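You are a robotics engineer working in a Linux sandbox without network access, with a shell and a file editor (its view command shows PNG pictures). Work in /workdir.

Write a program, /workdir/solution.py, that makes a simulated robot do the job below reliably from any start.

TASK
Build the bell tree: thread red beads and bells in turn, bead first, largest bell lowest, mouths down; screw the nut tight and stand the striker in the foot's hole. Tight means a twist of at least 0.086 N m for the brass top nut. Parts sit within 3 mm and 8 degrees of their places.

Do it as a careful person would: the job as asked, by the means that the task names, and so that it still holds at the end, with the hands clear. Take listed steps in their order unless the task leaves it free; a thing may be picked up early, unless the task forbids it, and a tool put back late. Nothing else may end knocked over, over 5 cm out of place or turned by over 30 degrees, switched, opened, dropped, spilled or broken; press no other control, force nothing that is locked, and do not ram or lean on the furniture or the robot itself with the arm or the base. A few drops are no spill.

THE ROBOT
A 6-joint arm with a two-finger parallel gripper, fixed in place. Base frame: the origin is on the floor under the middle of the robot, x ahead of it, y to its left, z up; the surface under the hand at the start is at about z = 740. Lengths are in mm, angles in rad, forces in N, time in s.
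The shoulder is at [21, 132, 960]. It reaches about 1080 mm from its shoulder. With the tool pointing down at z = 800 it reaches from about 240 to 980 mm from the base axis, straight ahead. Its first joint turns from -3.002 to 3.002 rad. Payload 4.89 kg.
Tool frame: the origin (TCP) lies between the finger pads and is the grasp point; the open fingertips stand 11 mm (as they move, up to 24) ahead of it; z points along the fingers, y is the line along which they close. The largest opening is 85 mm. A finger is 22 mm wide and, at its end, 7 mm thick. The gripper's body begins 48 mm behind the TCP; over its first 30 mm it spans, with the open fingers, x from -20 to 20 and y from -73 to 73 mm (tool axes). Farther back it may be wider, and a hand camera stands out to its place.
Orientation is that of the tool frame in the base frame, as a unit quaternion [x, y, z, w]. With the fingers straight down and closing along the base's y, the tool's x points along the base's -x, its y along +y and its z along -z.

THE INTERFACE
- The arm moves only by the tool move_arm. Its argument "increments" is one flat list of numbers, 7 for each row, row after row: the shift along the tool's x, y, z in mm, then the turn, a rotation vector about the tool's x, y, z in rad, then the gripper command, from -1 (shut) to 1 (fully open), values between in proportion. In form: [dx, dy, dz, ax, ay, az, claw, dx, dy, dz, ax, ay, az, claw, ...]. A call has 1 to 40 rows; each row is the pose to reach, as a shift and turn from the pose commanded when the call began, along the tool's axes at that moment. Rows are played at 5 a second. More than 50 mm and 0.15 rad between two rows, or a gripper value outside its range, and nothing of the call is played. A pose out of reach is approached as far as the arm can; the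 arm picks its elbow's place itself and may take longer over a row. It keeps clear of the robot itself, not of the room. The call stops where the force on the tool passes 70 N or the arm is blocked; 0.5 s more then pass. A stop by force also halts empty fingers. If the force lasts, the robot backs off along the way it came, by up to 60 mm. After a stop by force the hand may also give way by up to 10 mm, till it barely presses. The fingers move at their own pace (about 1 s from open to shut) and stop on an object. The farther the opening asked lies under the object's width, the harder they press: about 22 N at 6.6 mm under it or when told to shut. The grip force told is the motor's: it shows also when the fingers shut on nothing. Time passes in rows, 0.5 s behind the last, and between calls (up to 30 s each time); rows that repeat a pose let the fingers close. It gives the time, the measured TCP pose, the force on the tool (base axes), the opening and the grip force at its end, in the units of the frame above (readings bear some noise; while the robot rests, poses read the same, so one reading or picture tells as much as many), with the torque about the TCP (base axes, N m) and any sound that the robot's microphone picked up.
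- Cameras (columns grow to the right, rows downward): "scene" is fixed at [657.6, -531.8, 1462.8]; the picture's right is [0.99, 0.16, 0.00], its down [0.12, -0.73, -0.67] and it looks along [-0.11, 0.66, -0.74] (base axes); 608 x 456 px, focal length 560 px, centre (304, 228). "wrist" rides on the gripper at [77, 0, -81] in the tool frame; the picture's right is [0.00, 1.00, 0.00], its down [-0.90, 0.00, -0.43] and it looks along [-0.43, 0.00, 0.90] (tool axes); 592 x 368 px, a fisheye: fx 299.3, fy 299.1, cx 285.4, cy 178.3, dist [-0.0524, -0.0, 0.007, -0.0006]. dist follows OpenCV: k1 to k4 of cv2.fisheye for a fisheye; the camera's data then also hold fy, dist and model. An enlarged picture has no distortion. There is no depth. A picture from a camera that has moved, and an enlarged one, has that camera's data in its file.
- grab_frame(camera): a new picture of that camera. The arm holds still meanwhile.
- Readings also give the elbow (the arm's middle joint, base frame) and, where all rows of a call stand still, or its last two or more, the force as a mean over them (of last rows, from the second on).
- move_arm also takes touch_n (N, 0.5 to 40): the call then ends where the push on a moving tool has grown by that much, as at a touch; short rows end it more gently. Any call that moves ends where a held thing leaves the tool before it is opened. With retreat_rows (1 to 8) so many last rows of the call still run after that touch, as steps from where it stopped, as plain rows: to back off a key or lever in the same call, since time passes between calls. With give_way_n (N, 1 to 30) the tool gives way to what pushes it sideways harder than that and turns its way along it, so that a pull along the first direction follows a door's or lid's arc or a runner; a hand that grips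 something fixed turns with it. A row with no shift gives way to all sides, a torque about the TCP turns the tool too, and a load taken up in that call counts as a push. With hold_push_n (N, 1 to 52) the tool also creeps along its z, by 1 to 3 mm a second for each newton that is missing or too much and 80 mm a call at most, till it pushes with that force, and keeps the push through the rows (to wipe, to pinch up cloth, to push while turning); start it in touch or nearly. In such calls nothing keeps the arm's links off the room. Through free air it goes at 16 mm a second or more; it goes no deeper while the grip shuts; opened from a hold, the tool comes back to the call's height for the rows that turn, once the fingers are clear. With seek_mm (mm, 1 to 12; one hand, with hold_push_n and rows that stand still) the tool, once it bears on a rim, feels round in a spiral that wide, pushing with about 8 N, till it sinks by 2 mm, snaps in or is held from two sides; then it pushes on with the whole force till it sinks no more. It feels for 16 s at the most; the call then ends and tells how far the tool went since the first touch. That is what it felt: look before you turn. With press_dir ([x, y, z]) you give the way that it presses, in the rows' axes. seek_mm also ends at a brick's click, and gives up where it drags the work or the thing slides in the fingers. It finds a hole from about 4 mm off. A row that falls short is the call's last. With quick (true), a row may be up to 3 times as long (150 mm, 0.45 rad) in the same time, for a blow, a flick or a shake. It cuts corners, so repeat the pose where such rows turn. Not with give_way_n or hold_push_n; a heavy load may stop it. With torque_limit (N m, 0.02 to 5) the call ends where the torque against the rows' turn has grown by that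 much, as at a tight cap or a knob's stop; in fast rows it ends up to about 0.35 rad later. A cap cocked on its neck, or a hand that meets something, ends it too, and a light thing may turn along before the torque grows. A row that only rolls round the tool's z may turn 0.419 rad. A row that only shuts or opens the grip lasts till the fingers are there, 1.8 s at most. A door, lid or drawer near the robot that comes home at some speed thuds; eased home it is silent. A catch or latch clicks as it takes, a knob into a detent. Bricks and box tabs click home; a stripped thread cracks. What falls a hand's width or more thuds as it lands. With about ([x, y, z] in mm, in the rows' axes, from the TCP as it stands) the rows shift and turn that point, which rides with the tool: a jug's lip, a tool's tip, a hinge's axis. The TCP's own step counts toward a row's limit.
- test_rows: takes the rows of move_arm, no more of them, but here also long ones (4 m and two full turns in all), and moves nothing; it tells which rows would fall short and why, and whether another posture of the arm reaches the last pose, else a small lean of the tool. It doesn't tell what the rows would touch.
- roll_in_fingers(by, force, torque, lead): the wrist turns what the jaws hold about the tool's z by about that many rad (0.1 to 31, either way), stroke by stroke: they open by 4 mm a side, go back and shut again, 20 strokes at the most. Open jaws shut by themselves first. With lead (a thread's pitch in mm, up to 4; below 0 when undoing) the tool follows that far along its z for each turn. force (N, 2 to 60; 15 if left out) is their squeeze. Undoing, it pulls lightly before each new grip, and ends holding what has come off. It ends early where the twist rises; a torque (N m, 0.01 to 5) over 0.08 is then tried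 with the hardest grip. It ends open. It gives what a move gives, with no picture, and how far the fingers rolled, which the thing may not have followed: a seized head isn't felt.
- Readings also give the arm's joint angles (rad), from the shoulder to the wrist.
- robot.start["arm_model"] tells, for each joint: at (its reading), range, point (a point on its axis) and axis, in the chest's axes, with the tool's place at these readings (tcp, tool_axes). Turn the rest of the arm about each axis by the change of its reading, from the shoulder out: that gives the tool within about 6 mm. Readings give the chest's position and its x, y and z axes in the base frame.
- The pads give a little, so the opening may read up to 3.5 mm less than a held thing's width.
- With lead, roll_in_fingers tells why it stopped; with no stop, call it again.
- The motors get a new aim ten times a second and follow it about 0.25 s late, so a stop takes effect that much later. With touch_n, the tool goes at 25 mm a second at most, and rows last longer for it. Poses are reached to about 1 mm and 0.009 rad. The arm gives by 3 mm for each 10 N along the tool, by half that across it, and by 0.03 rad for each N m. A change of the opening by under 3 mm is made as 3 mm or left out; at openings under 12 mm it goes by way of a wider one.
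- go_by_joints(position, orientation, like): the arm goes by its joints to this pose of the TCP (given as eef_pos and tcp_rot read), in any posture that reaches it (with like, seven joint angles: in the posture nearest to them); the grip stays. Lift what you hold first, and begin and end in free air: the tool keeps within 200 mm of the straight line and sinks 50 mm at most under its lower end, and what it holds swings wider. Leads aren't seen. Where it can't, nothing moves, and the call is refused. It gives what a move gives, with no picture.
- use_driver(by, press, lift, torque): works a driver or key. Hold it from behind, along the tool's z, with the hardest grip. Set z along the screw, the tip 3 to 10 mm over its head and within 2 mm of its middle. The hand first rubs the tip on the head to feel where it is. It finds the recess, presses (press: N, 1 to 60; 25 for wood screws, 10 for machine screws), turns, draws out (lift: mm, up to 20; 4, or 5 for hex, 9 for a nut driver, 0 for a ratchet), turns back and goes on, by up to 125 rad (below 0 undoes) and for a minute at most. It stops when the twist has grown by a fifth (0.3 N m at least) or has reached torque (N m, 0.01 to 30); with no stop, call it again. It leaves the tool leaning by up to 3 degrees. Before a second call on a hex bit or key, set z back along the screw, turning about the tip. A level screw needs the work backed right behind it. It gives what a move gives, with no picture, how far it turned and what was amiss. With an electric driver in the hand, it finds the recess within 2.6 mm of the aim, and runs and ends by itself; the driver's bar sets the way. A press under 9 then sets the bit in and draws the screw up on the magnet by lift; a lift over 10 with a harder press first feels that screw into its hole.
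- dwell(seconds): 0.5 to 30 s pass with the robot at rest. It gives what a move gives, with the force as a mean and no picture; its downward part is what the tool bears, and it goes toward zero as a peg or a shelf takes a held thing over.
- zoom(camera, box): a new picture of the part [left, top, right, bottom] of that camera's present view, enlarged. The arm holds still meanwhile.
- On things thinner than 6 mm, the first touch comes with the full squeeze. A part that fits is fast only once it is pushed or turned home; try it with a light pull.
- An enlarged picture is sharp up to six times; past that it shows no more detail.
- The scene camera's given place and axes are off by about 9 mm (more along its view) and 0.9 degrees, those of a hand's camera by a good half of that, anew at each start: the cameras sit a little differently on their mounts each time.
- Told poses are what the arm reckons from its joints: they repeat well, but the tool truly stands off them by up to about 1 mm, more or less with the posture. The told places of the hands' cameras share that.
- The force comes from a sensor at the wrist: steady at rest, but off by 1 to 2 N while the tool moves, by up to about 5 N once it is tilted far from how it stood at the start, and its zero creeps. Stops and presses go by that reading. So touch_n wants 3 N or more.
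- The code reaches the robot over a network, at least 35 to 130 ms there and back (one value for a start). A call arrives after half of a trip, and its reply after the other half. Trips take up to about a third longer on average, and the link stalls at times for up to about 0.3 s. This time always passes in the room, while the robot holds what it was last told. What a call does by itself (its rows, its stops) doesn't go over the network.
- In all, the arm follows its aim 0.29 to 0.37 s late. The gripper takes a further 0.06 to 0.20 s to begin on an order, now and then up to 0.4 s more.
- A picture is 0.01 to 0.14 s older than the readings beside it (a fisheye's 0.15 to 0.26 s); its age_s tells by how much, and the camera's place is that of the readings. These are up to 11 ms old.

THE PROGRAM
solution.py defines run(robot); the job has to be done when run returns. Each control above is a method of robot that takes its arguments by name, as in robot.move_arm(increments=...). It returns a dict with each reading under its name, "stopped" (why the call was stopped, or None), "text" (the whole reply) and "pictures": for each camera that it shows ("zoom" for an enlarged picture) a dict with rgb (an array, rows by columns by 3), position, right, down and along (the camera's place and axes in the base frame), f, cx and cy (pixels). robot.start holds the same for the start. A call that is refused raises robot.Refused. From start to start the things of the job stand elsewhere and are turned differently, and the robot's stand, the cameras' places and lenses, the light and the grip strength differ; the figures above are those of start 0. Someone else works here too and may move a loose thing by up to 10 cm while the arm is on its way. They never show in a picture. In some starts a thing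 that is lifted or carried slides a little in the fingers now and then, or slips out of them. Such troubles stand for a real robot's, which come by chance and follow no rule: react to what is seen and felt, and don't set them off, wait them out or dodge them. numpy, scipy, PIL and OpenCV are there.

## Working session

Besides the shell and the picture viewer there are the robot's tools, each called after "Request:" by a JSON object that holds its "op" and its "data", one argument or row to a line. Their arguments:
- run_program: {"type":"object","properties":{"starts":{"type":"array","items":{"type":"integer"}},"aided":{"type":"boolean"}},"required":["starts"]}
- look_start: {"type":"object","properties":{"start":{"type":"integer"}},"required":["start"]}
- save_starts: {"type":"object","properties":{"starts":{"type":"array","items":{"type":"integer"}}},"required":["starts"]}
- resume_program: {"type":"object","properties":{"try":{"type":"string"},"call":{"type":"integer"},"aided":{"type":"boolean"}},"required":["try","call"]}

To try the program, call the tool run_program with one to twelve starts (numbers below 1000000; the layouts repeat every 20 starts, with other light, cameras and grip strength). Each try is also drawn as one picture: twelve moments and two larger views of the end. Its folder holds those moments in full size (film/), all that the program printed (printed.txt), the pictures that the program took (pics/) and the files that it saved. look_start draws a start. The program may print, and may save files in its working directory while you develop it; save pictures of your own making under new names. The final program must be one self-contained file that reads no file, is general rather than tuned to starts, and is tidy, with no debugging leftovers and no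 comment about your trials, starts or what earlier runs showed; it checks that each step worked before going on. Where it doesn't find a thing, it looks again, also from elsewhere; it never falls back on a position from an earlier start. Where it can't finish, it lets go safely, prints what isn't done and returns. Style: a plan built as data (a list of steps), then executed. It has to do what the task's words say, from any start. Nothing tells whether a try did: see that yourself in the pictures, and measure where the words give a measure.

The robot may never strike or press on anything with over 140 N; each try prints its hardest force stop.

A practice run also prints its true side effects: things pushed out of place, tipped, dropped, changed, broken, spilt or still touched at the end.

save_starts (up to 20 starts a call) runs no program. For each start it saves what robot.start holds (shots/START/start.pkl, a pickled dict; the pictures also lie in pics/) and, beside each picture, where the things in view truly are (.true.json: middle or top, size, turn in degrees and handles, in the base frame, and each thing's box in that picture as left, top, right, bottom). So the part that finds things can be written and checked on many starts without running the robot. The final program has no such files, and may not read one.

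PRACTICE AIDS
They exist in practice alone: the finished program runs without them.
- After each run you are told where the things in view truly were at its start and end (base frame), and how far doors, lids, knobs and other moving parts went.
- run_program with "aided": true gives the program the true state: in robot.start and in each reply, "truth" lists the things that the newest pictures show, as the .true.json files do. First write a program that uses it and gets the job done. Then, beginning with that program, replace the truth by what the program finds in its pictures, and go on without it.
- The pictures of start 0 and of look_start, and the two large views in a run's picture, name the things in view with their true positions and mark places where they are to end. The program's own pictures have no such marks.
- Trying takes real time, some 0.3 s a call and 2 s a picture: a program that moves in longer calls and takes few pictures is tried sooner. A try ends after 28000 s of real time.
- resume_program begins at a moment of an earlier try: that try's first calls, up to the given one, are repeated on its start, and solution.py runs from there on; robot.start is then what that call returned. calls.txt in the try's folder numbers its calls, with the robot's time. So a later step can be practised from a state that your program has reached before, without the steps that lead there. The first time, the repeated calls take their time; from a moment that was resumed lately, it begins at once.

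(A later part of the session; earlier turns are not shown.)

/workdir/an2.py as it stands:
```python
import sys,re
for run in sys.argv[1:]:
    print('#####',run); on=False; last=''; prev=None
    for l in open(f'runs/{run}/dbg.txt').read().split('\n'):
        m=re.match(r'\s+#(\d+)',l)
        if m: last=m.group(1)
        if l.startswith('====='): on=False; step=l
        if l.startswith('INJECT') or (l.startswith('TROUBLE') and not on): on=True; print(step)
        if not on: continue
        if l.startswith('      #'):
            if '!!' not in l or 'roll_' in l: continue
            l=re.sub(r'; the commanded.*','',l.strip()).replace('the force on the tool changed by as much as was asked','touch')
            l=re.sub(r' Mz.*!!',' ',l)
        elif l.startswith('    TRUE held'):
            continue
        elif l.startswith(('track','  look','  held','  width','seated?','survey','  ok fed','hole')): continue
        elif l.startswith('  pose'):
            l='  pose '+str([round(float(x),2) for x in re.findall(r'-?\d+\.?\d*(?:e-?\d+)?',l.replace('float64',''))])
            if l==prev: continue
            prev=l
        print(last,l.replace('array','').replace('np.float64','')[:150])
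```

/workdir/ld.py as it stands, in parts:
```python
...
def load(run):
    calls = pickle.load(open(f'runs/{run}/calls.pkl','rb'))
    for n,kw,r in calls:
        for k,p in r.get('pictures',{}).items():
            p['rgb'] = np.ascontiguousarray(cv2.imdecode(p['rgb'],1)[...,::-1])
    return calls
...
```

```bash
cd /workdir; grep -E "#(5[89]|6[0-6]) |TRUE new" runs/021_start0/dbg.txt | head -14 | cut -c1-130; python3 an2.py 021_start4 021_start18 021_start19 | cut -c1-132 | grep -v "^[0-9]*   pose \[0.0, 0.0, 6.0\]\|injected slip\|not there.*115" | awk '/INJECT drop narrow|INJECT drop striker|INJECT edge|INJECT drop largest|no smallest/{f=22} /=====/{f=0} f>0{print; f--}'
```

```text
      #58 move_ 69.7 [701.5, 208.9, 805.9] F [-0.4, -1.1, -1.2] Mz 0.05 w 29.7 21.6  
      #59 move_ 70.8 [702.2, 209.1, 878.6] F [-0.5, -1.2, -1.0] Mz 0.05 w 29.7 21.5  
      #60 move_ 73.3 [708.8, 209.4, 946.5] F [-0.4, 0.2, -1.0] Mz -0.01 w 29.7 21.9  
      #61 move_ 76.5 [709.2, 209.6, 947.5] F [1.9, -0.8, 1.0] Mz 0.2 w 29.7 21.4  
      #62 move_ 77.8 [709.2, 209.6, 861.1] F [2.1, 0.0, 1.1] Mz 0.27 w 29.7 21.9  
      #63 move_ 78.9 [707.8, 211.8, 805.5] F [-5.0, 12.3, 56.5] Mz 0.28 w 29.7 21.2  
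      #64 move_ 80.2 [708.9, 210.2, 803.9] F [-8.1, 4.0, 27.0] Mz -0.31 w 45.6 0.1  
    TRUE new bell tree stand [748.  73. 838.] tilt 0
    TRUE new smallest chime bell [703. 205. 770.] tilt 128
      #65 move_ 81.4 [710.0, 207.9, 857.3] F [1.9, -0.3, 1.4] Mz 0.22 w 45.6 0.0  
      #66 move_ 84.8 [709.2, 209.5, 860.1] F [-0.2, -0.2, -1.3] Mz 0.01 w 45.6 0.0  
    TRUE new large chime bell [812. 195. 768.] tilt 0
    TRUE new large chime bell [815. 194. 768.] tilt 0
    TRUE new little chime bell [551.  41. 750.] tilt 180
333 INJECT drop narrow bell
336 #336 move_ 389.0 [667.7, 274.5, 954.7] F [-0.1, -0.1, 0.4]  heard: thud
336     TRUE new narrow chime bell [665. 244. 782.] tilt 8
356 examined narrow bell 4 (([661.48, 244.39, 791.69]), ([-0.25, -0.11,  0.96]), (776.1500882668942), 4.133307538767984)
405 TROUBLE no narrow bell is found
407     TRUE new folded teal t-shirt [ 779. -509.  754.] tilt 0
407 FAILED
217 INJECT drop striker
222 #222 move_ 273.5 [714.1, -61.3, 1029.2] F [0.0, -0.3, 0.7]  heard: thud
222     TRUE new wooden striker [728. -98. 766.] tilt 80
223     TRUE new wooden striker [730. -93. 767.] tilt 86
225     TRUE new wooden striker [730. -91. 762.] tilt 81
234 striker None
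237   pose [0.0, 0.3, 6.0]
256 examined striker 4 (([729.27, -90.9 , 761.26]), ([ 0.14, -0.98,  0.15]), (750.7448067770606), 0.27295333386166576)
256   pose [-1.45, -0.8, 2.85]
261   pose [-1.45, -0.7, 5.45]
270   pose [1.7, 0.72, 6.0]
281 #281 move_ 342.8 [703.9, -49.0, 861.8] F [1.4, 2.5, 1.0]  stopped in row 11: touch
281 striker bears -0.51
288 #288 move_ 350.3 [703.3, -50.4, 861.8] F [1.6, 2.3, 1.0]  stopped in row 11: touch
288 striker bears 0.13
295 #295 move_ 357.7 [703.5, -49.6, 861.8] F [1.6, 2.3, 1.9]  stopped in row 11: touch
296 #296 move_ 358.9 [703.5, -49.7, 861.8] F [1.5, 2.5, 1.5]  stopped in row 3: touch
296   TOUCH at 0.08
297 #297 move_ 360.1 [703.5, -49.8, 861.8] F [1.3, 2.7, 1.7]  stopped in row 3: touch
297   TOUCH at 0.08
298 #298 move_ 367.5 [700.9, -35.3, 849.3] F [1.6, 0.6, 0.4]  the tool went since the first touch: [-2.3, 13.5, -12.5] stopped in ro
299 #299 move_ 368.7 [701.0, -35.6, 849.1] F [1.6, 2.2, 0.4]  stopped in row 3: touch
480 INJECT edge broad bell
484     TRUE new broad chime bell [559. 198. 761.] tilt 32
504 examined broad bell 4 (([563.21, 201.37, 762.56]), ([-0.09,  0.35,  0.93]), (744.4484139344416), 1.1421551388142854)
559 examined broad bell 2 None
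583 examined broad bell 0 None
595 examined broad bell 0 None
601 TROUBLE no broad bell is found
603 FAILED
603 
##### 021_start19
58 INJECT drop largest bell
61 #61 move_ 72.0 [599.0, 219.2, 955.0] F [-1.1, -0.1, -0.5]  heard: thud
61     TRUE new largest chime bell [599. 217. 774.] tilt 13
81 examined largest bell 4 (([599.64, 217.29, 774.1 ]), ([-0.17,  0.15,  0.97]), (757.6397200221313), 0.11974841851081866)
81   pose [-0.83, 0.2, 6.0]
107 #107 move_ 119.6 [598.5, 220.0, 787.0] F [-0.1, 0.3, 0.2]  stopped in row 12: touch
227 TROUBLE no smallest bell is found
229 FAILED
```

View /workdir/runs/021_start18/film.png

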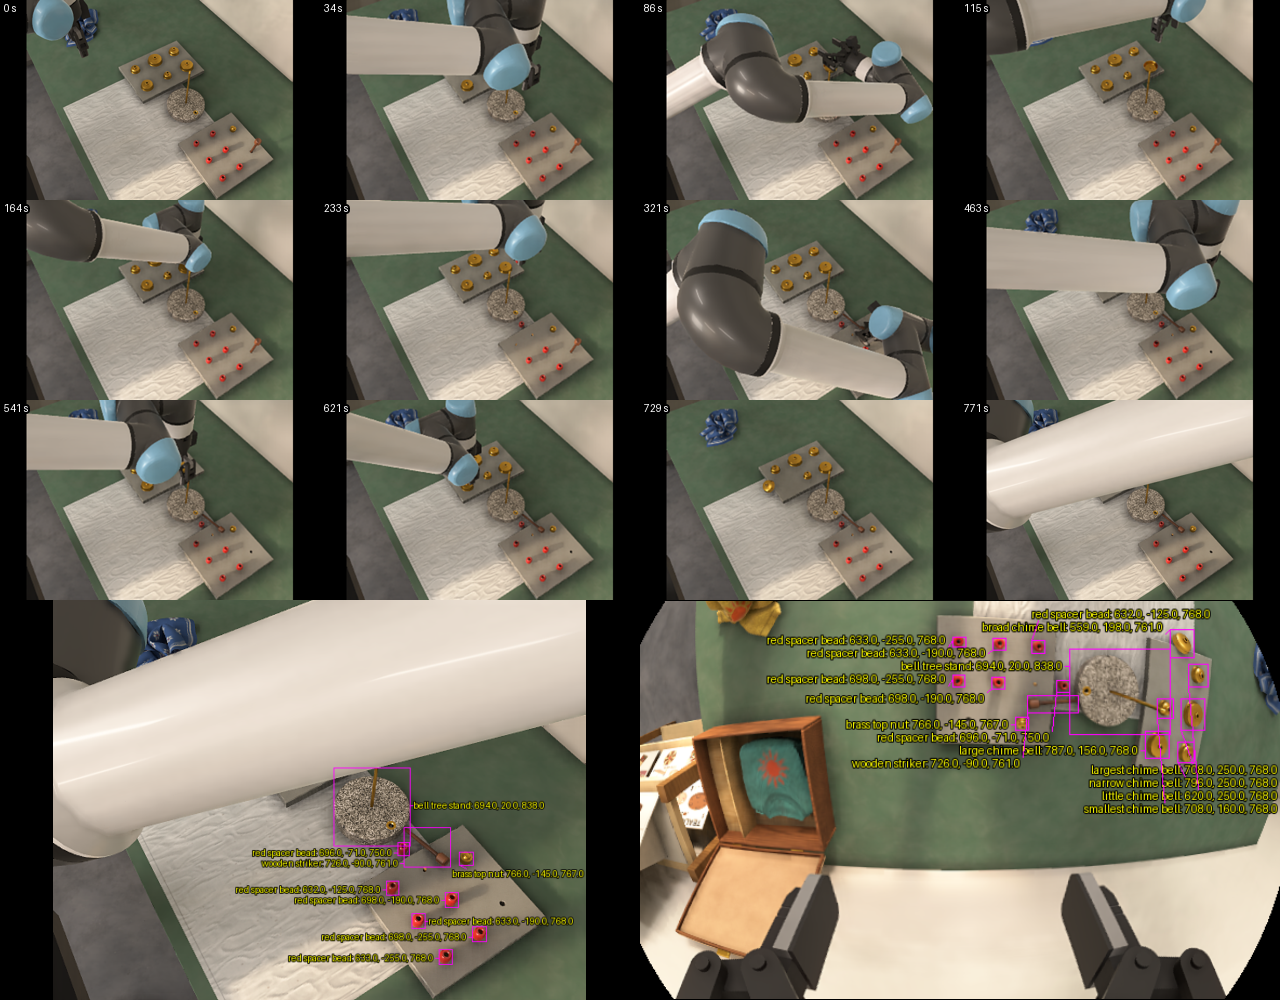

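```bash
cd /workdir; python3 - <<'EOF'
import pickle, numpy as np
from scipy.spatial.transform import Rotation
np.set_printoptions(precision=2, suppress=True, linewidth=200)
c=pickle.load(open('/workdir/runs/021_start0/calls.pkl','rb'))
for a,b in ((62,63),(62,64),(237,238)):
    r0,r=c[a][2],c[b][2]
    F=np.subtract(r['contact_force'],r0['contact_force']); M=np.subtract(r['moment'],r0['moment'])*1000
    R=Rotation.from_quat(r['tcp_rot']).as_matrix()
    p=np.cross(F,M)/(F@F)
    print(b,'F',F,'lever',p,'tool',p@R,'dir',F@R/np.linalg.norm(F),'world',p+r['eef_pos'])
EOF
grep -n -A12 "TRUE new broad chime bell \[559" runs/021_start18/dbg.txt | head -5; grep -n "zoom" runs/021_start18/dbg.txt | awk -F'#' '{split($2,a," "); if (a[1]>484 && a[1]<506) printf a[1]" "}'; echo; sed -n '/#299 /,/#330 /p' runs/021_start18/dbg.txt | cut -c1-170 | grep -v "zoom\|dwell" | head -30; sed -n '/#270 /,/#282 /p' runs/021_start18/dbg.txt | cut -c1-170 | grep "held"
```

```text
63 F [-7.1 12.3 55.4] lever [ 36.96 -62.65  18.65] tool [  7.82  -8.91 -74.15] dir [0.99 0.03 0.1 ] world [744.76 149.15 824.15]
64 F [-10.2   4.   25.9] lever [ 24.9  -65.12  19.86] tool [  8.21 -19.69 -69.29] dir [ 0.96 -0.21  0.17] world [733.8  145.08 823.76]
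238 F [-1.4 -0.2  7.4] lever [ 47.39 -71.     7.05] tool [ -8.34   2.46 -85.21] dir [ 0.98 -0.16 -0.1 ] world [755.29 229.6  820.45]
812:    TRUE new broad chime bell [559. 198. 761.] tilt 32
813-TROUBLE injected slip
814-      #485 grab_frame
815-      #486 grab_frame
816-      #487 dwell 636.9 [565.4, 196.6, 788.3] F [0.4, 0.1, 1.0] Mz 0.02 w 61.9 0.1 {'seconds': 0.5} 
492 495 498 501 504 
      #299 move_ 368.7 [701.0, -35.6, 849.1] F [1.6, 2.2, 0.4] Mz 0.15 w 17.3 36.6 {'touch_n': 6} !! stopped in row 3: the force on the tool changed by as much as was ask
    TRUE held wooden striker [20.96  0.51 92.61] tilt 7
  TOUCH at 13.75
TROUBLE the striker doesn't go into its place
      #300 grab_frame
    TRUE held wooden striker [20.96  0.51 92.61] tilt 7
      #301 grab_frame
    TRUE held wooden striker [20.96  0.51 92.61] tilt 7
    TRUE held wooden striker [21.04  0.53 92.55] tilt 7
      #303 move_ 371.2 [701.2, -35.9, 946.0] F [1.3, 2.3, -0.5] Mz 0.15 w 17.3 36.0  
    TRUE held wooden striker [20.33  0.29 92.88] tilt 7
      #304 move_ 373.2 [701.8, -35.4, 946.4] F [0.2, 0.3, -0.1] Mz 0.0 w 17.3 36.6  
    TRUE held wooden striker [21.56  0.97 94.46] tilt 44
      #305 move_ 374.5 [701.7, -35.1, 1055.1] F [-0.1, 0.1, -0.3] Mz 0.01 w 17.3 37.0  
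    TRUE held wooden striker [21.87  0.92 94.16] tilt 44
      #306 move_ 380.7 [728.3, -112.5, 1055.5] F [-0.2, 0.6, 0.1] Mz 0.0 w 17.3 36.6  
    TRUE held wooden striker [20.63 -0.24 93.56] tilt 45
      #307 move_ 382.0 [735.7, -134.4, 947.4] F [0.2, 0.0, 0.1] Mz 0.02 w 17.3 36.8  
    TRUE held wooden striker [20.59 -0.65 93.46] tilt 45
      #308 move_ 383.0 [735.6, -134.7, 946.0] F [0.1, 0.2, 0.3] Mz 0.02 w 17.3 36.8  
    TRUE held wooden striker [20.88 -0.51 94.06] tilt 45
      #309 move_ 384.9 [735.4, -135.0, 945.6] F [1.4, 1.7, 0.0] Mz 0.15 w 17.3 36.6  
    TRUE held wooden striker [21.49 -0.1  93.04] tilt 85
      #310 move_ 386.5 [735.0, -134.8, 814.3] F [0.8, 2.4, 0.0] Mz 0.12 w 17.3 37.1  
    TRUE held wooden striker [21.47  0.32 92.65] tilt 85
      #311 move_ 389.6 [735.0, -134.6, 784.2] F [1.7, 2.3, 1.6] Mz 0.18 w 17.3 37.2 {'touch_n': 5} !! stopped in row 13: the force on the tool changed by as much as was a
    TRUE held wooden striker [21.38  0.69 92.45] tilt 85
      #312 move_ 390.9 [735.0, -134.6, 784.2] F [1.3, 2.6, 0.5] Mz 0.18 w 33.1 0.0  
      #313 move_ 392.3 [734.9, -134.5, 875.7] F [1.4, 2.5, -0.4] Mz 0.16 w 33.1 0.1  
      #314 move_ 393.4 [735.2, -134.8, 946.0] F [1.3, 2.1, -0.4] Mz 0.16 w 33.1 0.1  
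    TRUE held wooden striker [19.5   0.21 94.92] tilt 81
    TRUE held wooden striker [19.5   0.67 94.52] tilt 81
    TRUE held wooden striker [19.16 -0.7  95.79] tilt 41
    TRUE held wooden striker [20.47  0.8  96.16] tilt 41
    TRUE held wooden striker [20.08  1.35 95.76] tilt 41
    TRUE held wooden striker [19.53  0.74 94.61] tilt 1
    TRUE held wooden striker [19.21  0.05 94.92] tilt 1
    TRUE held wooden striker [19.18  0.32 94.64] tilt 1
    TRUE held wooden striker [19.18  0.32 94.64] tilt 1
  held [50.86  0.66 83.58]
    TRUE held wooden striker [19.18  0.32 94.64] tilt 1
    TRUE held wooden striker [19.4   0.26 94.85] tilt 1
    TRUE held wooden striker [19.33  0.37 94.64] tilt 1
```

```bash
cd /workdir && ls && wc -l src/*.py && cat mk.sh && cat src/a_head.py
```

```text
__pycache__
an.py
an2.py
base.py
cal1.py
col1.py
e1.py
e2.py
e3.py
e4.py
e5.py
e6.py
e7.py
ed.py
ld.py
m.png
me9.pkl
meas.py
mk.sh
mont.py
ov.txt
ov0.png
ov1.png
overview.py
pics
prof.pkl
prof.py
prof2.py
prof3.py
runs
sc.py
shots
solution.py
src
src_v1
src_v2
src_v3
start0
t1.py
t2.py
t3.py
tmp.py
v1.py
  128 src/a_head.py
  283 src/b_vision.py
  214 src/c_arm.py
  671 src/d_job.py
   13 src/y_cam.py
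   76 src/y_scen.py
   42 src/z_dev.py
 1427 total
#!/bin/bash
cd /workdir; cat src/a_head.py src/b_vision.py src/c_arm.py src/d_job.py $1 src/z_dev.py > solution.py; python3 -m py_compile solution.py
"""Build the bell tree: thread beads and bells, screw on the nut, stand the striker in the foot.

Lengths are in mm, angles in rad, forces in N; places are in the robot's base frame.
"""
from contextlib import suppress
from dataclasses import dataclass, field
from functools import partial

import cv2
import numpy as np
from scipy.optimize import least_squares
from scipy.spatial.transform import Rotation

UP = np.array([0.0, 0.0, 1.0])
LEVEL = np.eye(3)[:2]  # the two horizontal directions
DIRECTIONS = np.array([(np.cos(a), np.sin(a)) for a in np.linspace(0, 2 * np.pi, 48, endpoint=False)])

# ---------------------------------------------------------------- the kit

TABLE_Z = 740.0     # a first guess; the height is measured at the stand
BOARD_HEIGHT = 18.0
FOOT_RADIUS, FOOT_HEIGHT = 66.0, 26.0
ROD_RADIUS, ROD_LENGTH = 3.0, 171.0
THREAD_LENGTH, THREAD_PITCH = 10.0, 1.0
STACK_PITCH = 26.8  # what a bead and a bell add to the stack
HOLE_OFFSET, HOLE_DEPTH = 50.0, 20.0  # the striker's hole in the foot
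NUT_TORQUE = 0.13  # N m; half as much again as counts as tight


@dataclass(frozen=True)
class Kind:
    """A turned part. Its profile lists (radius, height) from its lower end up."""
    name: str
    colour: str
    profile: tuple
    grip_width: float
    sunk: float = 0.0        # how deep it stands in its board
    tolerance: float = 0.42  # the mean error of a fit that leaves no doubt

    @property
    def radius(self):
        return max(r for r, _ in self.profile)

    @property
    def height(self):
        return max(z for _, z in self.profile)


def bell(name, diameter):
    r = diameter / 2
    profile = ((r + 0.4, 0), (r - 2.6, 11.7), (1.08 * r - 5.3, 13.3), (7.4, 19.3), (6, 20))
    return Kind(name + " bell", "brass", profile, diameter - 1.7)


BEAD = Kind("bead", "red", ((6.5, 0), (8.1, 1.7), (9, 5), (9, 15), (8.1, 18.3), (6.5, 20)), 18)
BELLS = [bell("largest", 58), bell("large", 52.8), bell("broad", 47.6),
         bell("narrow", 42.4), bell("little", 37.2), bell("smallest", 32)]
NUT = Kind("nut", "brass", ((9.6, 0), (9.6, 11.9), (6.1, 14.5), (3.5, 17), (0.1, 18)), 19)
STRIKER = Kind("striker", "wood", ((3.5, 0), (9, 77), (9, 92), (7, 96)), 18, sunk=15, tolerance=1.0)
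ROD_TIP = Kind("rod tip", "brass", ((3, -10), (3, -1.1), (1.9, 0)), 6)
STRIKER_TIP = Kind("striker's tip", "wood", ((3.5, -10), (3.5, -1), (2.5, 0)), 7)
STRIKER_HEAD = Kind("striker's head", "wood", ((9, -19), (9, -4), (7, 0)), 18)
HOLE_RING = Kind("hole", "brass", ((8.2, 0), (8.2, 0.3)), 16)
KINDS = [BEAD, *BELLS, NUT, STRIKER]


@dataclass(eq=False)
class Part:
    """A part: the middle of its lower end, its axis, and the outlines that it was fitted to, with their mean error."""
    kind: Kind
    base: np.ndarray
    axis: np.ndarray = field(default_factory=UP.copy)
    seen: tuple = ()
    misfit: float = 0.0

    @property
    def middle(self):
        return self.base + self.axis * self.kind.height / 2

    @property
    def tumbled(self):
        return self.axis[2] < 0.99

    @property
    def reversed(self):
        return Part(self.kind, self.base + self.axis * self.kind.height, -self.axis, self.seen, self.misfit)

    @property
    def bottom(self):
        return self.surface()[:, 2].min()

    def surface(self, margin=0.0):
        """Points on the rings that span what can be seen of the part."""
        side = unit(np.cross(self.axis, [1, 0, 0] if abs(self.axis[0]) < 0.9 else [0, 1, 0]))
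        ring = DIRECTIONS @ [side, np.cross(self.axis, side)]
        hidden = 0 if self.tumbled else self.kind.sunk
        return np.vstack([self.base + max(z, hidden) * self.axis + (r + margin) * ring for r, z in self.kind.profile])


def standing(kind, place, z):
    """A part that stands upright on a surface at the height z."""
    return Part(kind, level(place, z - kind.sunk))


def unit(v):
    return np.asarray(v, float) / np.linalg.norm(v)


def heading(yaw):
    return np.array([np.cos(yaw), np.sin(yaw), 0.0])


def bearing(direction):
    return float(np.arctan2(direction[1], direction[0]))


def level(point, z):
    return np.array([point[0], point[1], z], float)


def gap(a, b):
    """Horizontal distance."""
    return float(np.hypot(a[0] - b[0], a[1] - b[1]))


def circle(centre, radius, count=16):
    return np.array([centre + radius * heading(a) for a in np.linspace(0, 2 * np.pi, count, endpoint=False)])
```

```bash
cd /workdir && cat src/b_vision.py
```

```text
# ---------------------------------------------------------------- pictures

COLOURS = {"red": (-25, 12, 0.36), "wood": (10, 31, 0.2), "brass": (30, 62, 0.42)}  # hue from, to; least saturation


def white_balance(rgb):
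    """Channel gains that turn the picture's bright, nearly grey surfaces grey."""
    pixels = cv2.GaussianBlur(rgb, (0, 0), 1.5)[::2, ::2].reshape(-1, 3) + 1.0
    pixels = pixels[(pixels.max(1) < 245) & (pixels.mean(1) >= np.median(pixels.mean(1)))]
    tints = np.log(pixels[:, [0, 2]] / pixels[:, [1]])
    tints = tints[(tints.sum(1) > -0.33) & (np.abs(tints).max(1) < 0.4)]
    if len(tints) < 100:
        return np.ones(3)
    tint = np.median(tints, 0)
    for reach in (0.15, 0.1, 0.1):
        near = tints[np.linalg.norm(tints - tint, axis=1) < reach]
        tint = np.median(near, 0) if len(near) else tint
    return np.exp([-tint[0], 0, -tint[1]])


class View:
    """A picture with its camera. The mount error is a shift and a turn along the camera's axes."""

    def __init__(self, picture, gains=(1, 1, 1), mount_error=np.zeros(6)):
        self.picture, self.gains = picture, gains
        axes = np.column_stack([picture["right"], picture["down"], picture["along"]])
        self.origin = picture["position"] + axes @ mount_error[:3]
        self.axes = axes @ Rotation.from_rotvec(mount_error[3:]).as_matrix()
        self.focal = picture["f"]
        self.centre = np.array([picture["cx"], picture["cy"]])
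        self.size = np.array(picture["rgb"].shape[1::-1])
        self.hsv = None

    def pixel(self, points):
        local = (np.asarray(points, float) - self.origin) @ self.axes
        if self.picture.get("model") == "fisheye":
            off = np.linalg.norm(local[..., :2], axis=-1, keepdims=True) + 1e-9
            angle = np.arctan2(off, local[..., 2:])
            bent = angle * np.polyval([*self.picture["dist"][::-1], 1], angle ** 2)
            return self.centre + self.focal * local[..., :2] * bent / off
        return self.centre + self.focal * local[..., :2] / np.maximum(local[..., 2:], 1e-6)

    def point(self, pixels, z):
        """Where the rays of pixels in an undistorted picture meet the height z."""
        slope = (np.asarray(pixels, float) - self.centre) / self.focal
        ray = np.concatenate([slope, np.ones_like(slope[..., :1])], -1) @ self.axes.T
        return self.origin + ray * (z - self.origin[2]) / np.minimum(ray[..., 2:], -1e-6)

    def scale(self, point):
        """Pixels per mm at a point."""
        return self.focal / max((point - self.origin) @ self.axes[:, 2], 1.0)

    def shows(self, points):
        pixels = self.pixel(points)
        return bool(np.all((pixels > 0) & (pixels < self.size - 1)))

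    def sample(self, image, points):
        """The image's values at a two-dimensional array of points."""
        return cv2.remap(image, self.pixel(points).astype(np.float32), None, cv2.INTER_LINEAR)

    def mask(self, colour):
        if self.hsv is None:
            smooth = cv2.GaussianBlur(self.picture["rgb"].astype(np.float32), (0, 0), 0.8)
            self.hsv = cv2.cvtColor(smooth * np.float32(self.gains) / 255, cv2.COLOR_RGB2HSV)
        low, high, saturation = COLOURS[colour]
        hue = (self.hsv[..., 0] + 180) % 360 - 180
        return ((hue > low) & (hue < high) & (self.hsv[..., 1] > saturation) & (self.hsv[..., 2] > 0.05)).astype(np.uint8)


class Outline:
    """How far a blob reaches in each direction of its picture, leaving out sides that are cut off."""

    def __init__(self, view, blob, cut):
        self.view = view
        contours = cv2.findContours(blob.astype(np.uint8), cv2.RETR_EXTERNAL, cv2.CHAIN_APPROX_NONE)[0]
        edge = max(contours, key=len)[:, 0]
        self.middle = cv2.minEnclosingCircle(edge)[0]
        reach = edge @ DIRECTIONS.T
        at_cut = cut[edge[:, 1], edge[:, 0]] | np.any((edge < 2) | (edge > view.size - 3), axis=1)
        free = ~at_cut[reach.argmax(0)]
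        self.directions, self.reach = DIRECTIONS[free], reach.max(0)[free] + 0.5

    def facing(self, direction, cosine, least):
        """Keep the side that faces a direction of the picture. None if fewer than least directions are left."""
        keep = self.directions @ direction > cosine
        self.directions, self.reach = self.directions[keep], self.reach[keep]
        return self if keep.sum() >= least else None

    def errors(self, part):
        """By how many mm the part would reach beyond the blob."""
        reach = (self.view.pixel(part.surface()) @ self.directions.T).max(0)
        return (reach - self.reach) / self.view.scale(part.middle)


def disc(radius):
    return cv2.getStructuringElement(cv2.MORPH_ELLIPSE, (2 * max(int(radius), 1) + 1,) * 2)


def grown(mask, radius):
    return cv2.dilate(mask.astype(np.uint8), disc(radius)) > 0


def filled(mask, scale):
    """The mask without specks, and with its bores and highlights filled in."""
    mask = cv2.morphologyEx(mask, cv2.MORPH_OPEN, disc(0.3 * scale))
    mask = cv2.morphologyEx(mask, cv2.MORPH_CLOSE, disc(0.8 * scale))
    contours = cv2.findContours(mask, cv2.RETR_EXTERNAL, cv2.CHAIN_APPROX_SIMPLE)[0]
    return cv2.drawContours(np.zeros_like(mask), contours, -1, 1, cv2.FILLED)


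def outlines(view, colour, scale, least_radius=5.5):
    """The outlines of the round blobs of a colour; blobs that run together are split."""
    mask = filled(view.mask(colour), scale)
    labels = cv2.connectedComponents(mask)[1]
    depth = cv2.distanceTransform(mask, cv2.DIST_L2, 5)
    rows, columns = np.indices(mask.shape)
    cores = []
    while depth.max() > least_radius * scale and len(cores) < 40:
        row, column = np.unravel_index(depth.argmax(), depth.shape)
        beyond = np.hypot(rows - row, columns - column) - depth[row, column]
        cores.append((labels[row, column], beyond, depth[row, column]))
        depth[(beyond < 0.6 * depth + 1) & (labels == labels[row, column])] = 0
    found = []
    for label, beyond, radius in cores:
        whole = labels == label
        blob = whole.copy() if colour == "wood" else whole & (beyond < 1.1 * radius)
        for other_label, other, _ in cores:
            if other_label == label and other is not beyond:
                blob &= beyond < other
        found.append(Outline(view, blob, grown(whole & ~blob, 2)))
    return [outline for outline in found if len(outline.reach) >= 20]


def blob_at(mask, view, part):
    """The blob of the mask that covers the part's place best, or None."""
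    labels = cv2.connectedComponents(mask)[1]
    place = cv2.fillConvexPoly(np.zeros_like(mask), cv2.convexHull(view.pixel(part.surface()).astype(np.int32)), 1)
    covered = labels[(place > 0) & (labels > 0)]
    return labels == np.bincount(covered).argmax() if len(covered) > 0.15 * place.sum() else None


def offsets(view, point, direction):
    """How many mm each pixel lies from a point: across a direction, and along it. Also that direction in the picture."""
    along = unit(view.pixel(point + direction) - view.pixel(point))
    offset = (np.dstack(np.indices(view.size[::-1])[::-1]) - view.pixel(point)) / view.scale(point)
    return np.abs(offset @ [along[1], -along[0]]), offset @ along, along


def held_outline(view, part):
    """The near and far edges of a part between the fingers, whose pads take on its colour; or None."""
    scale = view.scale(part.middle)
    lane = offsets(view, part.middle, view.axes[:, 1])[0] < 0.62 * part.kind.radius
    blob = blob_at(filled(view.mask(part.kind.colour) * lane, scale), view, part)
    if blob is None:
        return None
    outline = Outline(view, blob, grown(~lane, 0.1 * part.kind.radius * scale))
    return outline if len(outline.reach) >= 6 else None


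def top_outline(view, part):
    """The upper edge of a part that stands on the stand, without the rod; or None."""
    scale = view.scale(part.middle)
    across, along, upward = offsets(view, part.middle, UP)
    lane = (across < part.kind.radius + 6) & (along < part.kind.radius + part.kind.height)
    mask = filled(view.mask(part.kind.colour) * lane, scale)
    if part.kind.colour == "brass":
        mask = cv2.morphologyEx(mask, cv2.MORPH_OPEN, disc((ROD_RADIUS + 1) * scale))
    blob = blob_at(mask, view, part)
    return None if blob is None else Outline(view, blob, grown(~lane, 2)).facing(upward, 0.7, least=5)


def end_outline(view, colour, end, outward):
    """The outline of the free end of a thin shaft, or None."""
    labels = cv2.connectedComponents(filled(view.mask(colour), view.scale(end)))[1]
    across, along, ahead = offsets(view, end, outward)
    lane = (across < 10) & (np.abs(along) < 14)
    shaft = labels[lane & (along < -8) & (labels > 0)]
    if not len(shaft):
        return None
    whole = labels == np.bincount(shaft).argmax()
    blob = whole & lane & (along > along[whole & lane].max() - 6)
    return Outline(view, blob, grown(whole & ~lane, 2)).facing(ahead, -0.01, least=20)


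def fit(guess, seen, shifts=np.eye(3), turns=()):
    """Shift the part along the given directions, and turn it about the given axes, onto its outlines."""
    shifts, turns = np.reshape(shifts, (-1, 3)), np.reshape(turns, (-1, 3))

    def posed(x):
        axis = Rotation.from_rotvec(x[len(shifts):] @ turns / 10).apply(guess.axis)
        return Part(guess.kind, guess.middle + x[:len(shifts)] @ shifts - axis * guess.kind.height / 2, axis)

    def errors(x):
        part = posed(x)
        return np.concatenate([outline.errors(part) for outline in seen])

    x = least_squares(errors, np.zeros(len(shifts) + len(turns)), method="lm", max_nfev=60).x
    result = least_squares(errors, x, loss="cauchy", f_scale=0.4, max_nfev=20)
    part = posed(result.x)
    part.seen, part.misfit = tuple(seen), float(np.abs(result.fun).mean())
    return part


def fit_any_pose(kind, middle, seen):
    """The pose, however tumbled, in which a part fits these outlines best; the worst of them is left out."""
    fits = []
    for tilt, count in ((0, 1), (0.6, 5), (1.57, 6), (2.6, 4)):
        for axis in circle(np.cos(tilt) * UP, np.sin(tilt), count):
            across = np.linalg.svd([axis])[2][1:]
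            fits.append((fit(Part(kind, middle - axis * kind.height / 2, axis), seen, turns=across), across))
    best, across = min(fits, key=lambda pair: pair[0].misfit)
    return fit(best, sorted(seen, key=lambda outline: np.abs(outline.errors(best)).mean())[:-1], turns=across)


def find_rod(view, foot_z, around, reach):
    """The place on the foot where a thin upright brass line stands, or None."""
    steps = np.arange(-reach, reach, 2.5)
    places = np.dstack([*np.meshgrid(around[0] + steps, around[1] + steps), np.full((len(steps),) * 2, foot_z)])
    brass = cv2.GaussianBlur(view.mask("brass").astype(np.float32), (0, 0), 0.8)
    aside = np.cross(places - view.origin, UP)
    aside *= 11 / (np.linalg.norm(aside, axis=2, keepdims=True) + 1e-6)
    score = 0
    heights = np.linspace(3, ROD_LENGTH - 3, 24)
    for height in heights:
        line = places + height * UP
        flanks = (view.sample(brass, line + aside) + view.sample(brass, line - aside)) / 2
        score = score + (view.sample(brass, line) - flanks) / len(heights)
    grey = cv2.cvtColor(view.picture["rgb"], cv2.COLOR_RGB2GRAY).astype(np.float32) + 5
    speckle = cv2.blur(np.abs(grey / cv2.GaussianBlur(grey, (0, 0), 2) - 1), (3, 3))
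    speckled = (view.sample(speckle, places) > 0.04).astype(np.float32)
    kernel = disc(FOOT_RADIUS / 2.5).astype(np.float32)
    score *= cv2.filter2D(speckled, -1, kernel / kernel.sum())
    best = np.unravel_index(score.argmax(), score.shape)
    return places[best] if score[best] > 0.15 else None


def speckles(view, foot, reach, resolution=2.5):
    """Places and descriptors of the speckles in the plane of the foot's top."""
    steps = np.arange(-reach - 10, reach + 10, 1 / resolution)
    x, y = np.meshgrid(steps, steps)
    grey = cv2.cvtColor(view.picture["rgb"], cv2.COLOR_RGB2GRAY)
    plan = cv2.normalize(view.sample(grey, foot + np.dstack([x, y, 0 * x])), None, 0, 255, cv2.NORM_MINMAX)
    points, descriptors = cv2.SIFT_create(1500).detectAndCompute(plan, (np.hypot(x, y) < reach).astype(np.uint8))
    places = [[*((np.array(point.pt) - 0.25) / resolution + steps[0]), 0] for point in points]
    return foot + np.reshape(places, (-1, 3)), descriptors


def match_speckles(first, second):
    """The places of the speckles that both sets have in common, or None."""
    if min(len(first[0]), len(second[0])) < 30:
        return None
    pairs = [(a.queryIdx, a.trainIdx) for a, b in cv2.BFMatcher().knnMatch(first[1], second[1], k=2)
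             if a.distance < 0.8 * b.distance]
    if len(pairs) < 30:
        return None
    a, b = first[0][[i for i, _ in pairs]], second[0][[j for _, j in pairs]]
    agree = cv2.estimateAffine2D(a[:, :2].copy(), b[:, :2].copy(), ransacReprojThreshold=0.6)[1][:, 0] > 0
    return (a[agree], b[agree]) if agree.sum() >= 30 else None


def calibrate(pictures, gains, foot):
    """The hand camera's mount error and the foot's height, from several pictures of the stand.

    Also gives the largest disagreement between the pictures in mm; None if the stand isn't seen.
    """
    views = [View(picture, gains) for picture in pictures]
    marks = [speckles(view, foot, FOOT_RADIUS - 5) for view in views]
    matches = [match_speckles(marks[0], other) for other in marks[1:]]
    if any(match is None for match in matches):
        return None
    pixels = [(views[0].pixel(a[::len(a) // 30]), view.pixel(b[::len(b) // 30]))
              for view, (a, b) in zip(views[1:], matches)]

    def errors(x):
        fixed = [View(picture, gains, x[:6]) for picture in pictures]
        apart = [(fixed[0].point(a, x[6]) - view.point(b, x[6]))[:, :2] for view, (a, b) in zip(fixed[1:], pixels)]
        shifts = np.array([np.zeros(2)] + [d.mean(0) for d in apart])
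        return np.concatenate([(shifts - shifts.mean(0)).ravel(), *[(d - d.mean(0)).ravel() * 0.4 for d in apart], x[:3] / 50])

    x = least_squares(errors, [0, 0, 0, 0, 0, 0, foot[2]], x_scale=[1, 1, 1, 0.01, 0.01, 0.01, 1]).x
    return x[:6], x[6], float(np.abs(errors(x)[:2 * len(views)]).max())
```

```bash
cd /workdir && cat src/c_arm.py
```

```text
# ---------------------------------------------------------------- the arm

FULL_OPENING = 85.0
PALM = 48.0        # from the TCP back to the gripper's body
FINGER_WIDTH = 22.0
WRIST_LINKS = (242.0, 100.0, 127.0)  # from the TCP back to the forearm's end
WRIST_OFFSET = 134.0  # the wrist passes this far to the left of the first joint's axis
WRIST_RADIUS = 65.0
ARM_LINK = 408.0      # about the length of the upper arm, and of the forearm
ARM_REACH = (180.0, 790.0)  # from the shoulder to the forearm's end
BASE_BERTH = 250.0    # the TCP keeps this far from the first joint's axis
LEAN_RANGE = (-1.3, 0.9)    # beyond it, the wrist or the camera comes down on the table


class Trouble(Exception):
    """A step didn't work."""


def attitude(yaw, lean=0.0):
    """The tool's axes, fingers down, facing along yaw with the camera behind; lean tips the wrist backward."""
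    return (Rotation.from_euler("z", yaw) * Rotation.from_quat([0, 1, 0, 0]) * Rotation.from_euler("y", -lean)).as_matrix()


def upright_lean(axis):
    """The lean at which an axis, given in tool coordinates, points straight up."""
    return float(np.arctan2(-axis[0], -axis[2]))


def finger_reach(width):
    """How far the fingertips stand ahead of the TCP; they swing on 57 mm links."""
    return 11 + 57 * (np.sqrt(1 - (width / 114 - 0.108) ** 2) - 0.771)


def hand_spheres(opening):
    """Spheres (x, y, z, radius) in tool coordinates that enclose the fingers, the gripper and the camera."""
    half = opening / 2
    finger = [(-6, half + 4, finger_reach(opening) - 5, 6), (6, half + 4, finger_reach(opening) - 5, 6),
              (0, half + 12, -15, 15), (0, 50, -55, 22)]
    body = [(0, 0, -110, 42), (0, 0, -160, 45), (75, 0, -95, 22)]
    return np.array([(x, side * y, z, radius) for x, y, z, radius in finger for side in (1, -1)] + body)


class Arm:
    """Moves the tool in base coordinates, and takes pictures with the hand camera."""

    def __init__(self, robot):
        self.robot, self.reading = robot, robot.start
        self.shoulder = np.add(robot.start["chest position"], robot.start["arm_model"]["point"][0])
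        self.opening = min(self.width, FULL_OPENING)
        self.held = None  # the part in the fingers, in tool coordinates
        self.settled = True
        self.adopt_measured()
        picture = robot.start["pictures"]["wrist"]
        self.lens = dict(picture, position=self.axes.T @ (picture["position"] - self.position),
                         **{key: self.axes.T @ picture[key] for key in ("right", "down", "along")})
        self.gains = white_balance(picture["rgb"])
        self.mount_error = np.zeros(6)

    @property
    def position(self):
        return np.array(self.reading["eef_pos"], float)

    @property
    def axes(self):
        return Rotation.from_quat(self.reading["tcp_rot"]).as_matrix()

    @property
    def width(self):
        return self.reading["width"]

    def holds(self, kind, slack=6.0):
        return abs(self.width - kind.grip_width) < slack and self.reading["finger_force"] > 5

    @property
    def held_lean(self):
        return upright_lean(self.held.axis)

    def to_tool(self, part):
        return Part(part.kind, (part.base - self.position) @ self.axes, part.axis @ self.axes)

    def from_tool(self, part):
        return Part(part.kind, self.position + self.axes @ part.base, self.axes @ part.axis)

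    def wrist_joints(self, position, axes):
        """Where the wrist's three joints are at a pose of the tool."""
        last = position - WRIST_LINKS[0] * axes[:, 2]
        left = heading(bearing(last - self.shoulder) + np.arccos(WRIST_OFFSET / max(gap(last, self.shoulder), WRIST_OFFSET)))
        middle = last - WRIST_LINKS[1] * unit(np.cross(axes[:, 2], left))
        return np.array([last, middle, middle - WRIST_LINKS[2] * left])

    def spheres(self, position, axes, opening):
        """The centres and radii of spheres that enclose the hand, the wrist and the forearm at a pose."""
        hand, wrist = hand_spheres(opening), self.wrist_joints(position, axes)
        half = (wrist[2] - self.shoulder) / 2
        rise = np.sqrt(max(ARM_LINK ** 2 - half @ half, 0))
        elbow = self.shoulder + half + rise * unit(np.cross(half, np.cross(UP, half)))
        centres = np.vstack([position + hand[:, :3] @ axes.T, wrist[:2], np.linspace(wrist[2], elbow, 6)])
        return centres, np.r_[hand[:, 3], [WRIST_RADIUS] * 8]

    def strain(self, position, axes):
        """About how many mm a pose lies outside those that the arm takes with ease."""
        _, middle, end = self.wrist_joints(position, axes)
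        stretch = np.linalg.norm(end - self.shoulder)
        sideways = axes[:, 2] @ unit(middle - end)  # far to the right the hand meets the forearm; far to the left the wrist locks
        return max(abs(stretch - np.clip(stretch, *ARM_REACH)), BASE_BERTH - gap(position, self.shoulder),
                   WRIST_LINKS[0] * max(-0.66 - sideways, sideways - 0.9))

    def within_reach(self, position):
        """The nearest place at the same height that the upright hand reaches."""
        height = position[2] + WRIST_LINKS[0] - self.shoulder[2]
        farthest = np.hypot(np.sqrt(ARM_REACH[1] ** 2 - height ** 2) + WRIST_LINKS[1], WRIST_OFFSET)
        radius = np.clip(gap(position, self.shoulder), BASE_BERTH, farthest)
        return level(self.shoulder + radius * heading(bearing(position - self.shoulder)), position[2])

    def adopt_measured(self):
        """Take the measured pose as the commanded one."""
        self.goal = self.aim = self.position
        self.aim_axes = self.axes
        joints = self.reading["joint angles"]
        yaw = np.arctan2(-self.axes[0, 1], self.axes[1, 1])
        self.yaw = yaw + 2 * np.pi * np.round((joints[0] - joints[-1] - yaw) / (2 * np.pi))
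        self.lean = np.arctan2(self.axes[:, 2] @ heading(yaw), -self.axes[2, 2])

    def move(self, position=None, yaw=None, lean=None, opening=None, step=40.0, pause=0, **options):
        """Go straight to a pose in rows of at most step mm. Returns why the move was stopped, or None."""
        goal = self.goal if position is None else np.asarray(position, float)
        yaw, lean = self.yaw if yaw is None else yaw, self.lean if lean is None else lean
        self.opening = self.opening if opening is None else float(np.clip(opening, 0, FULL_OPENING))
        count = int(max(1, np.ceil(np.linalg.norm(goal - self.aim) / step),
                        np.ceil(np.hypot(yaw - self.yaw, lean - self.lean) / 0.12)))
        shares = [*np.arange(1, count + 1) / count, *[1.0] * pause]
        start = np.array([*self.aim, self.yaw, self.lean])
        poses = [start + share * (np.array([*goal, yaw, lean]) - start) for share in shares]
        stopped = None
        while poses and not stopped:
            stopped, poses = self.play(poses[:40], options), poses[40:]
            self.check_hold()
        return stopped

    def check_hold(self):
        if self.held and not self.holds(self.held.kind):
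            DBG('grip doubtful', self.width, self.reading["finger_force"])
            self.settle()
            if not self.holds(self.held.kind):
                raise Trouble(f"the {self.held.kind.name} slipped out of the fingers")

    def play(self, poses, options):
        """One call's rows; keeps track of the commanded pose, from which the next rows count."""
        rows = []
        for pose in poses:
            turn = Rotation.from_matrix(self.aim_axes.T @ attitude(*pose[3:])).as_rotvec()
            rows += [*(self.aim_axes.T @ (pose[:3] - self.aim)), *turn, 2 * self.opening / FULL_OPENING - 1]
        self.reading = self.robot.move_arm(increments=[float(x) for x in rows], **options)
        self.settled = False
        stopped, start, end = self.reading["stopped"], self.aim, poses[-1][:3]
        if stopped and "row's line" in stopped and np.linalg.norm(end - start) > 1:
            along = unit(end - start)
            self.goal = self.aim = start + along * ((self.position - start) @ along)
        elif stopped or "hold_push_n" in options:
            self.adopt_measured()
        else:
            self.goal = self.aim = end
            self.yaw, self.lean = poses[-1][3:]
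            self.aim_axes = attitude(self.yaw, self.lean)
            if not options and np.linalg.norm(end - start) > 10:
                # In free air, what is left of the error is made up for in the next moves.
                error = self.position - end
                self.aim = end + error * (0.3 if np.linalg.norm(error) < 1.5 else 0.8)
                twist = Rotation.from_matrix(self.axes @ self.aim_axes.T).as_rotvec()
                self.aim_axes = Rotation.from_rotvec(0.3 * twist).as_matrix() @ self.aim_axes
        return stopped

    def go(self, position=None, **how):
        """A move through free air."""
        stopped = self.move(position, **how)
        if stopped:
            raise Trouble(f"a move was {stopped}")
        if np.linalg.norm(self.position - self.goal) > 8:
            self.adopt_measured()
            raise Trouble("a pose was out of reach")

    def lower(self, z, step, force):
        """Go straight down to z, or until the tool touches. Returns whether it touched."""
        return bool(self.move(level(self.goal, z), step=step, touch_n=force))

    def grip(self, opening):
        self.move(opening=opening, pause=2)

    def release(self):
        self.held = None
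        self.grip(self.width + 16)

    def roll(self, by, **options):
        """Turn a nut in the fingers. Returns why the turning was stopped, or None."""
        self.reading = self.robot.roll_in_fingers(by=by, lead=float(np.sign(by)) * THREAD_PITCH, **options)
        self.opening, self.settled = self.width, False
        self.adopt_measured()
        return self.reading["stopped"]

    def settle(self):
        if not self.settled:
            self.reading, self.settled = self.robot.dwell(seconds=0.5), True

    def look(self, points):
        """An enlarged picture of the hand camera that takes in these points."""
        self.settle()
        lens = View(self.lens, mount_error=self.mount_error)
        pixels = lens.pixel((np.asarray(points) - self.position) @ self.axes)
        side = float(np.clip(np.ptp(pixels, axis=0).max() + 8, 70, lens.size.min()))
        corner = np.clip((pixels.min(0) + pixels.max(0) - side) / 2, 0, lens.size - side)
        box = [int(v) for v in (*corner, *(corner + side))]
        return View(self.robot.zoom(camera="wrist", box=box)["pictures"]["zoom"], self.gains, self.mount_error)
```

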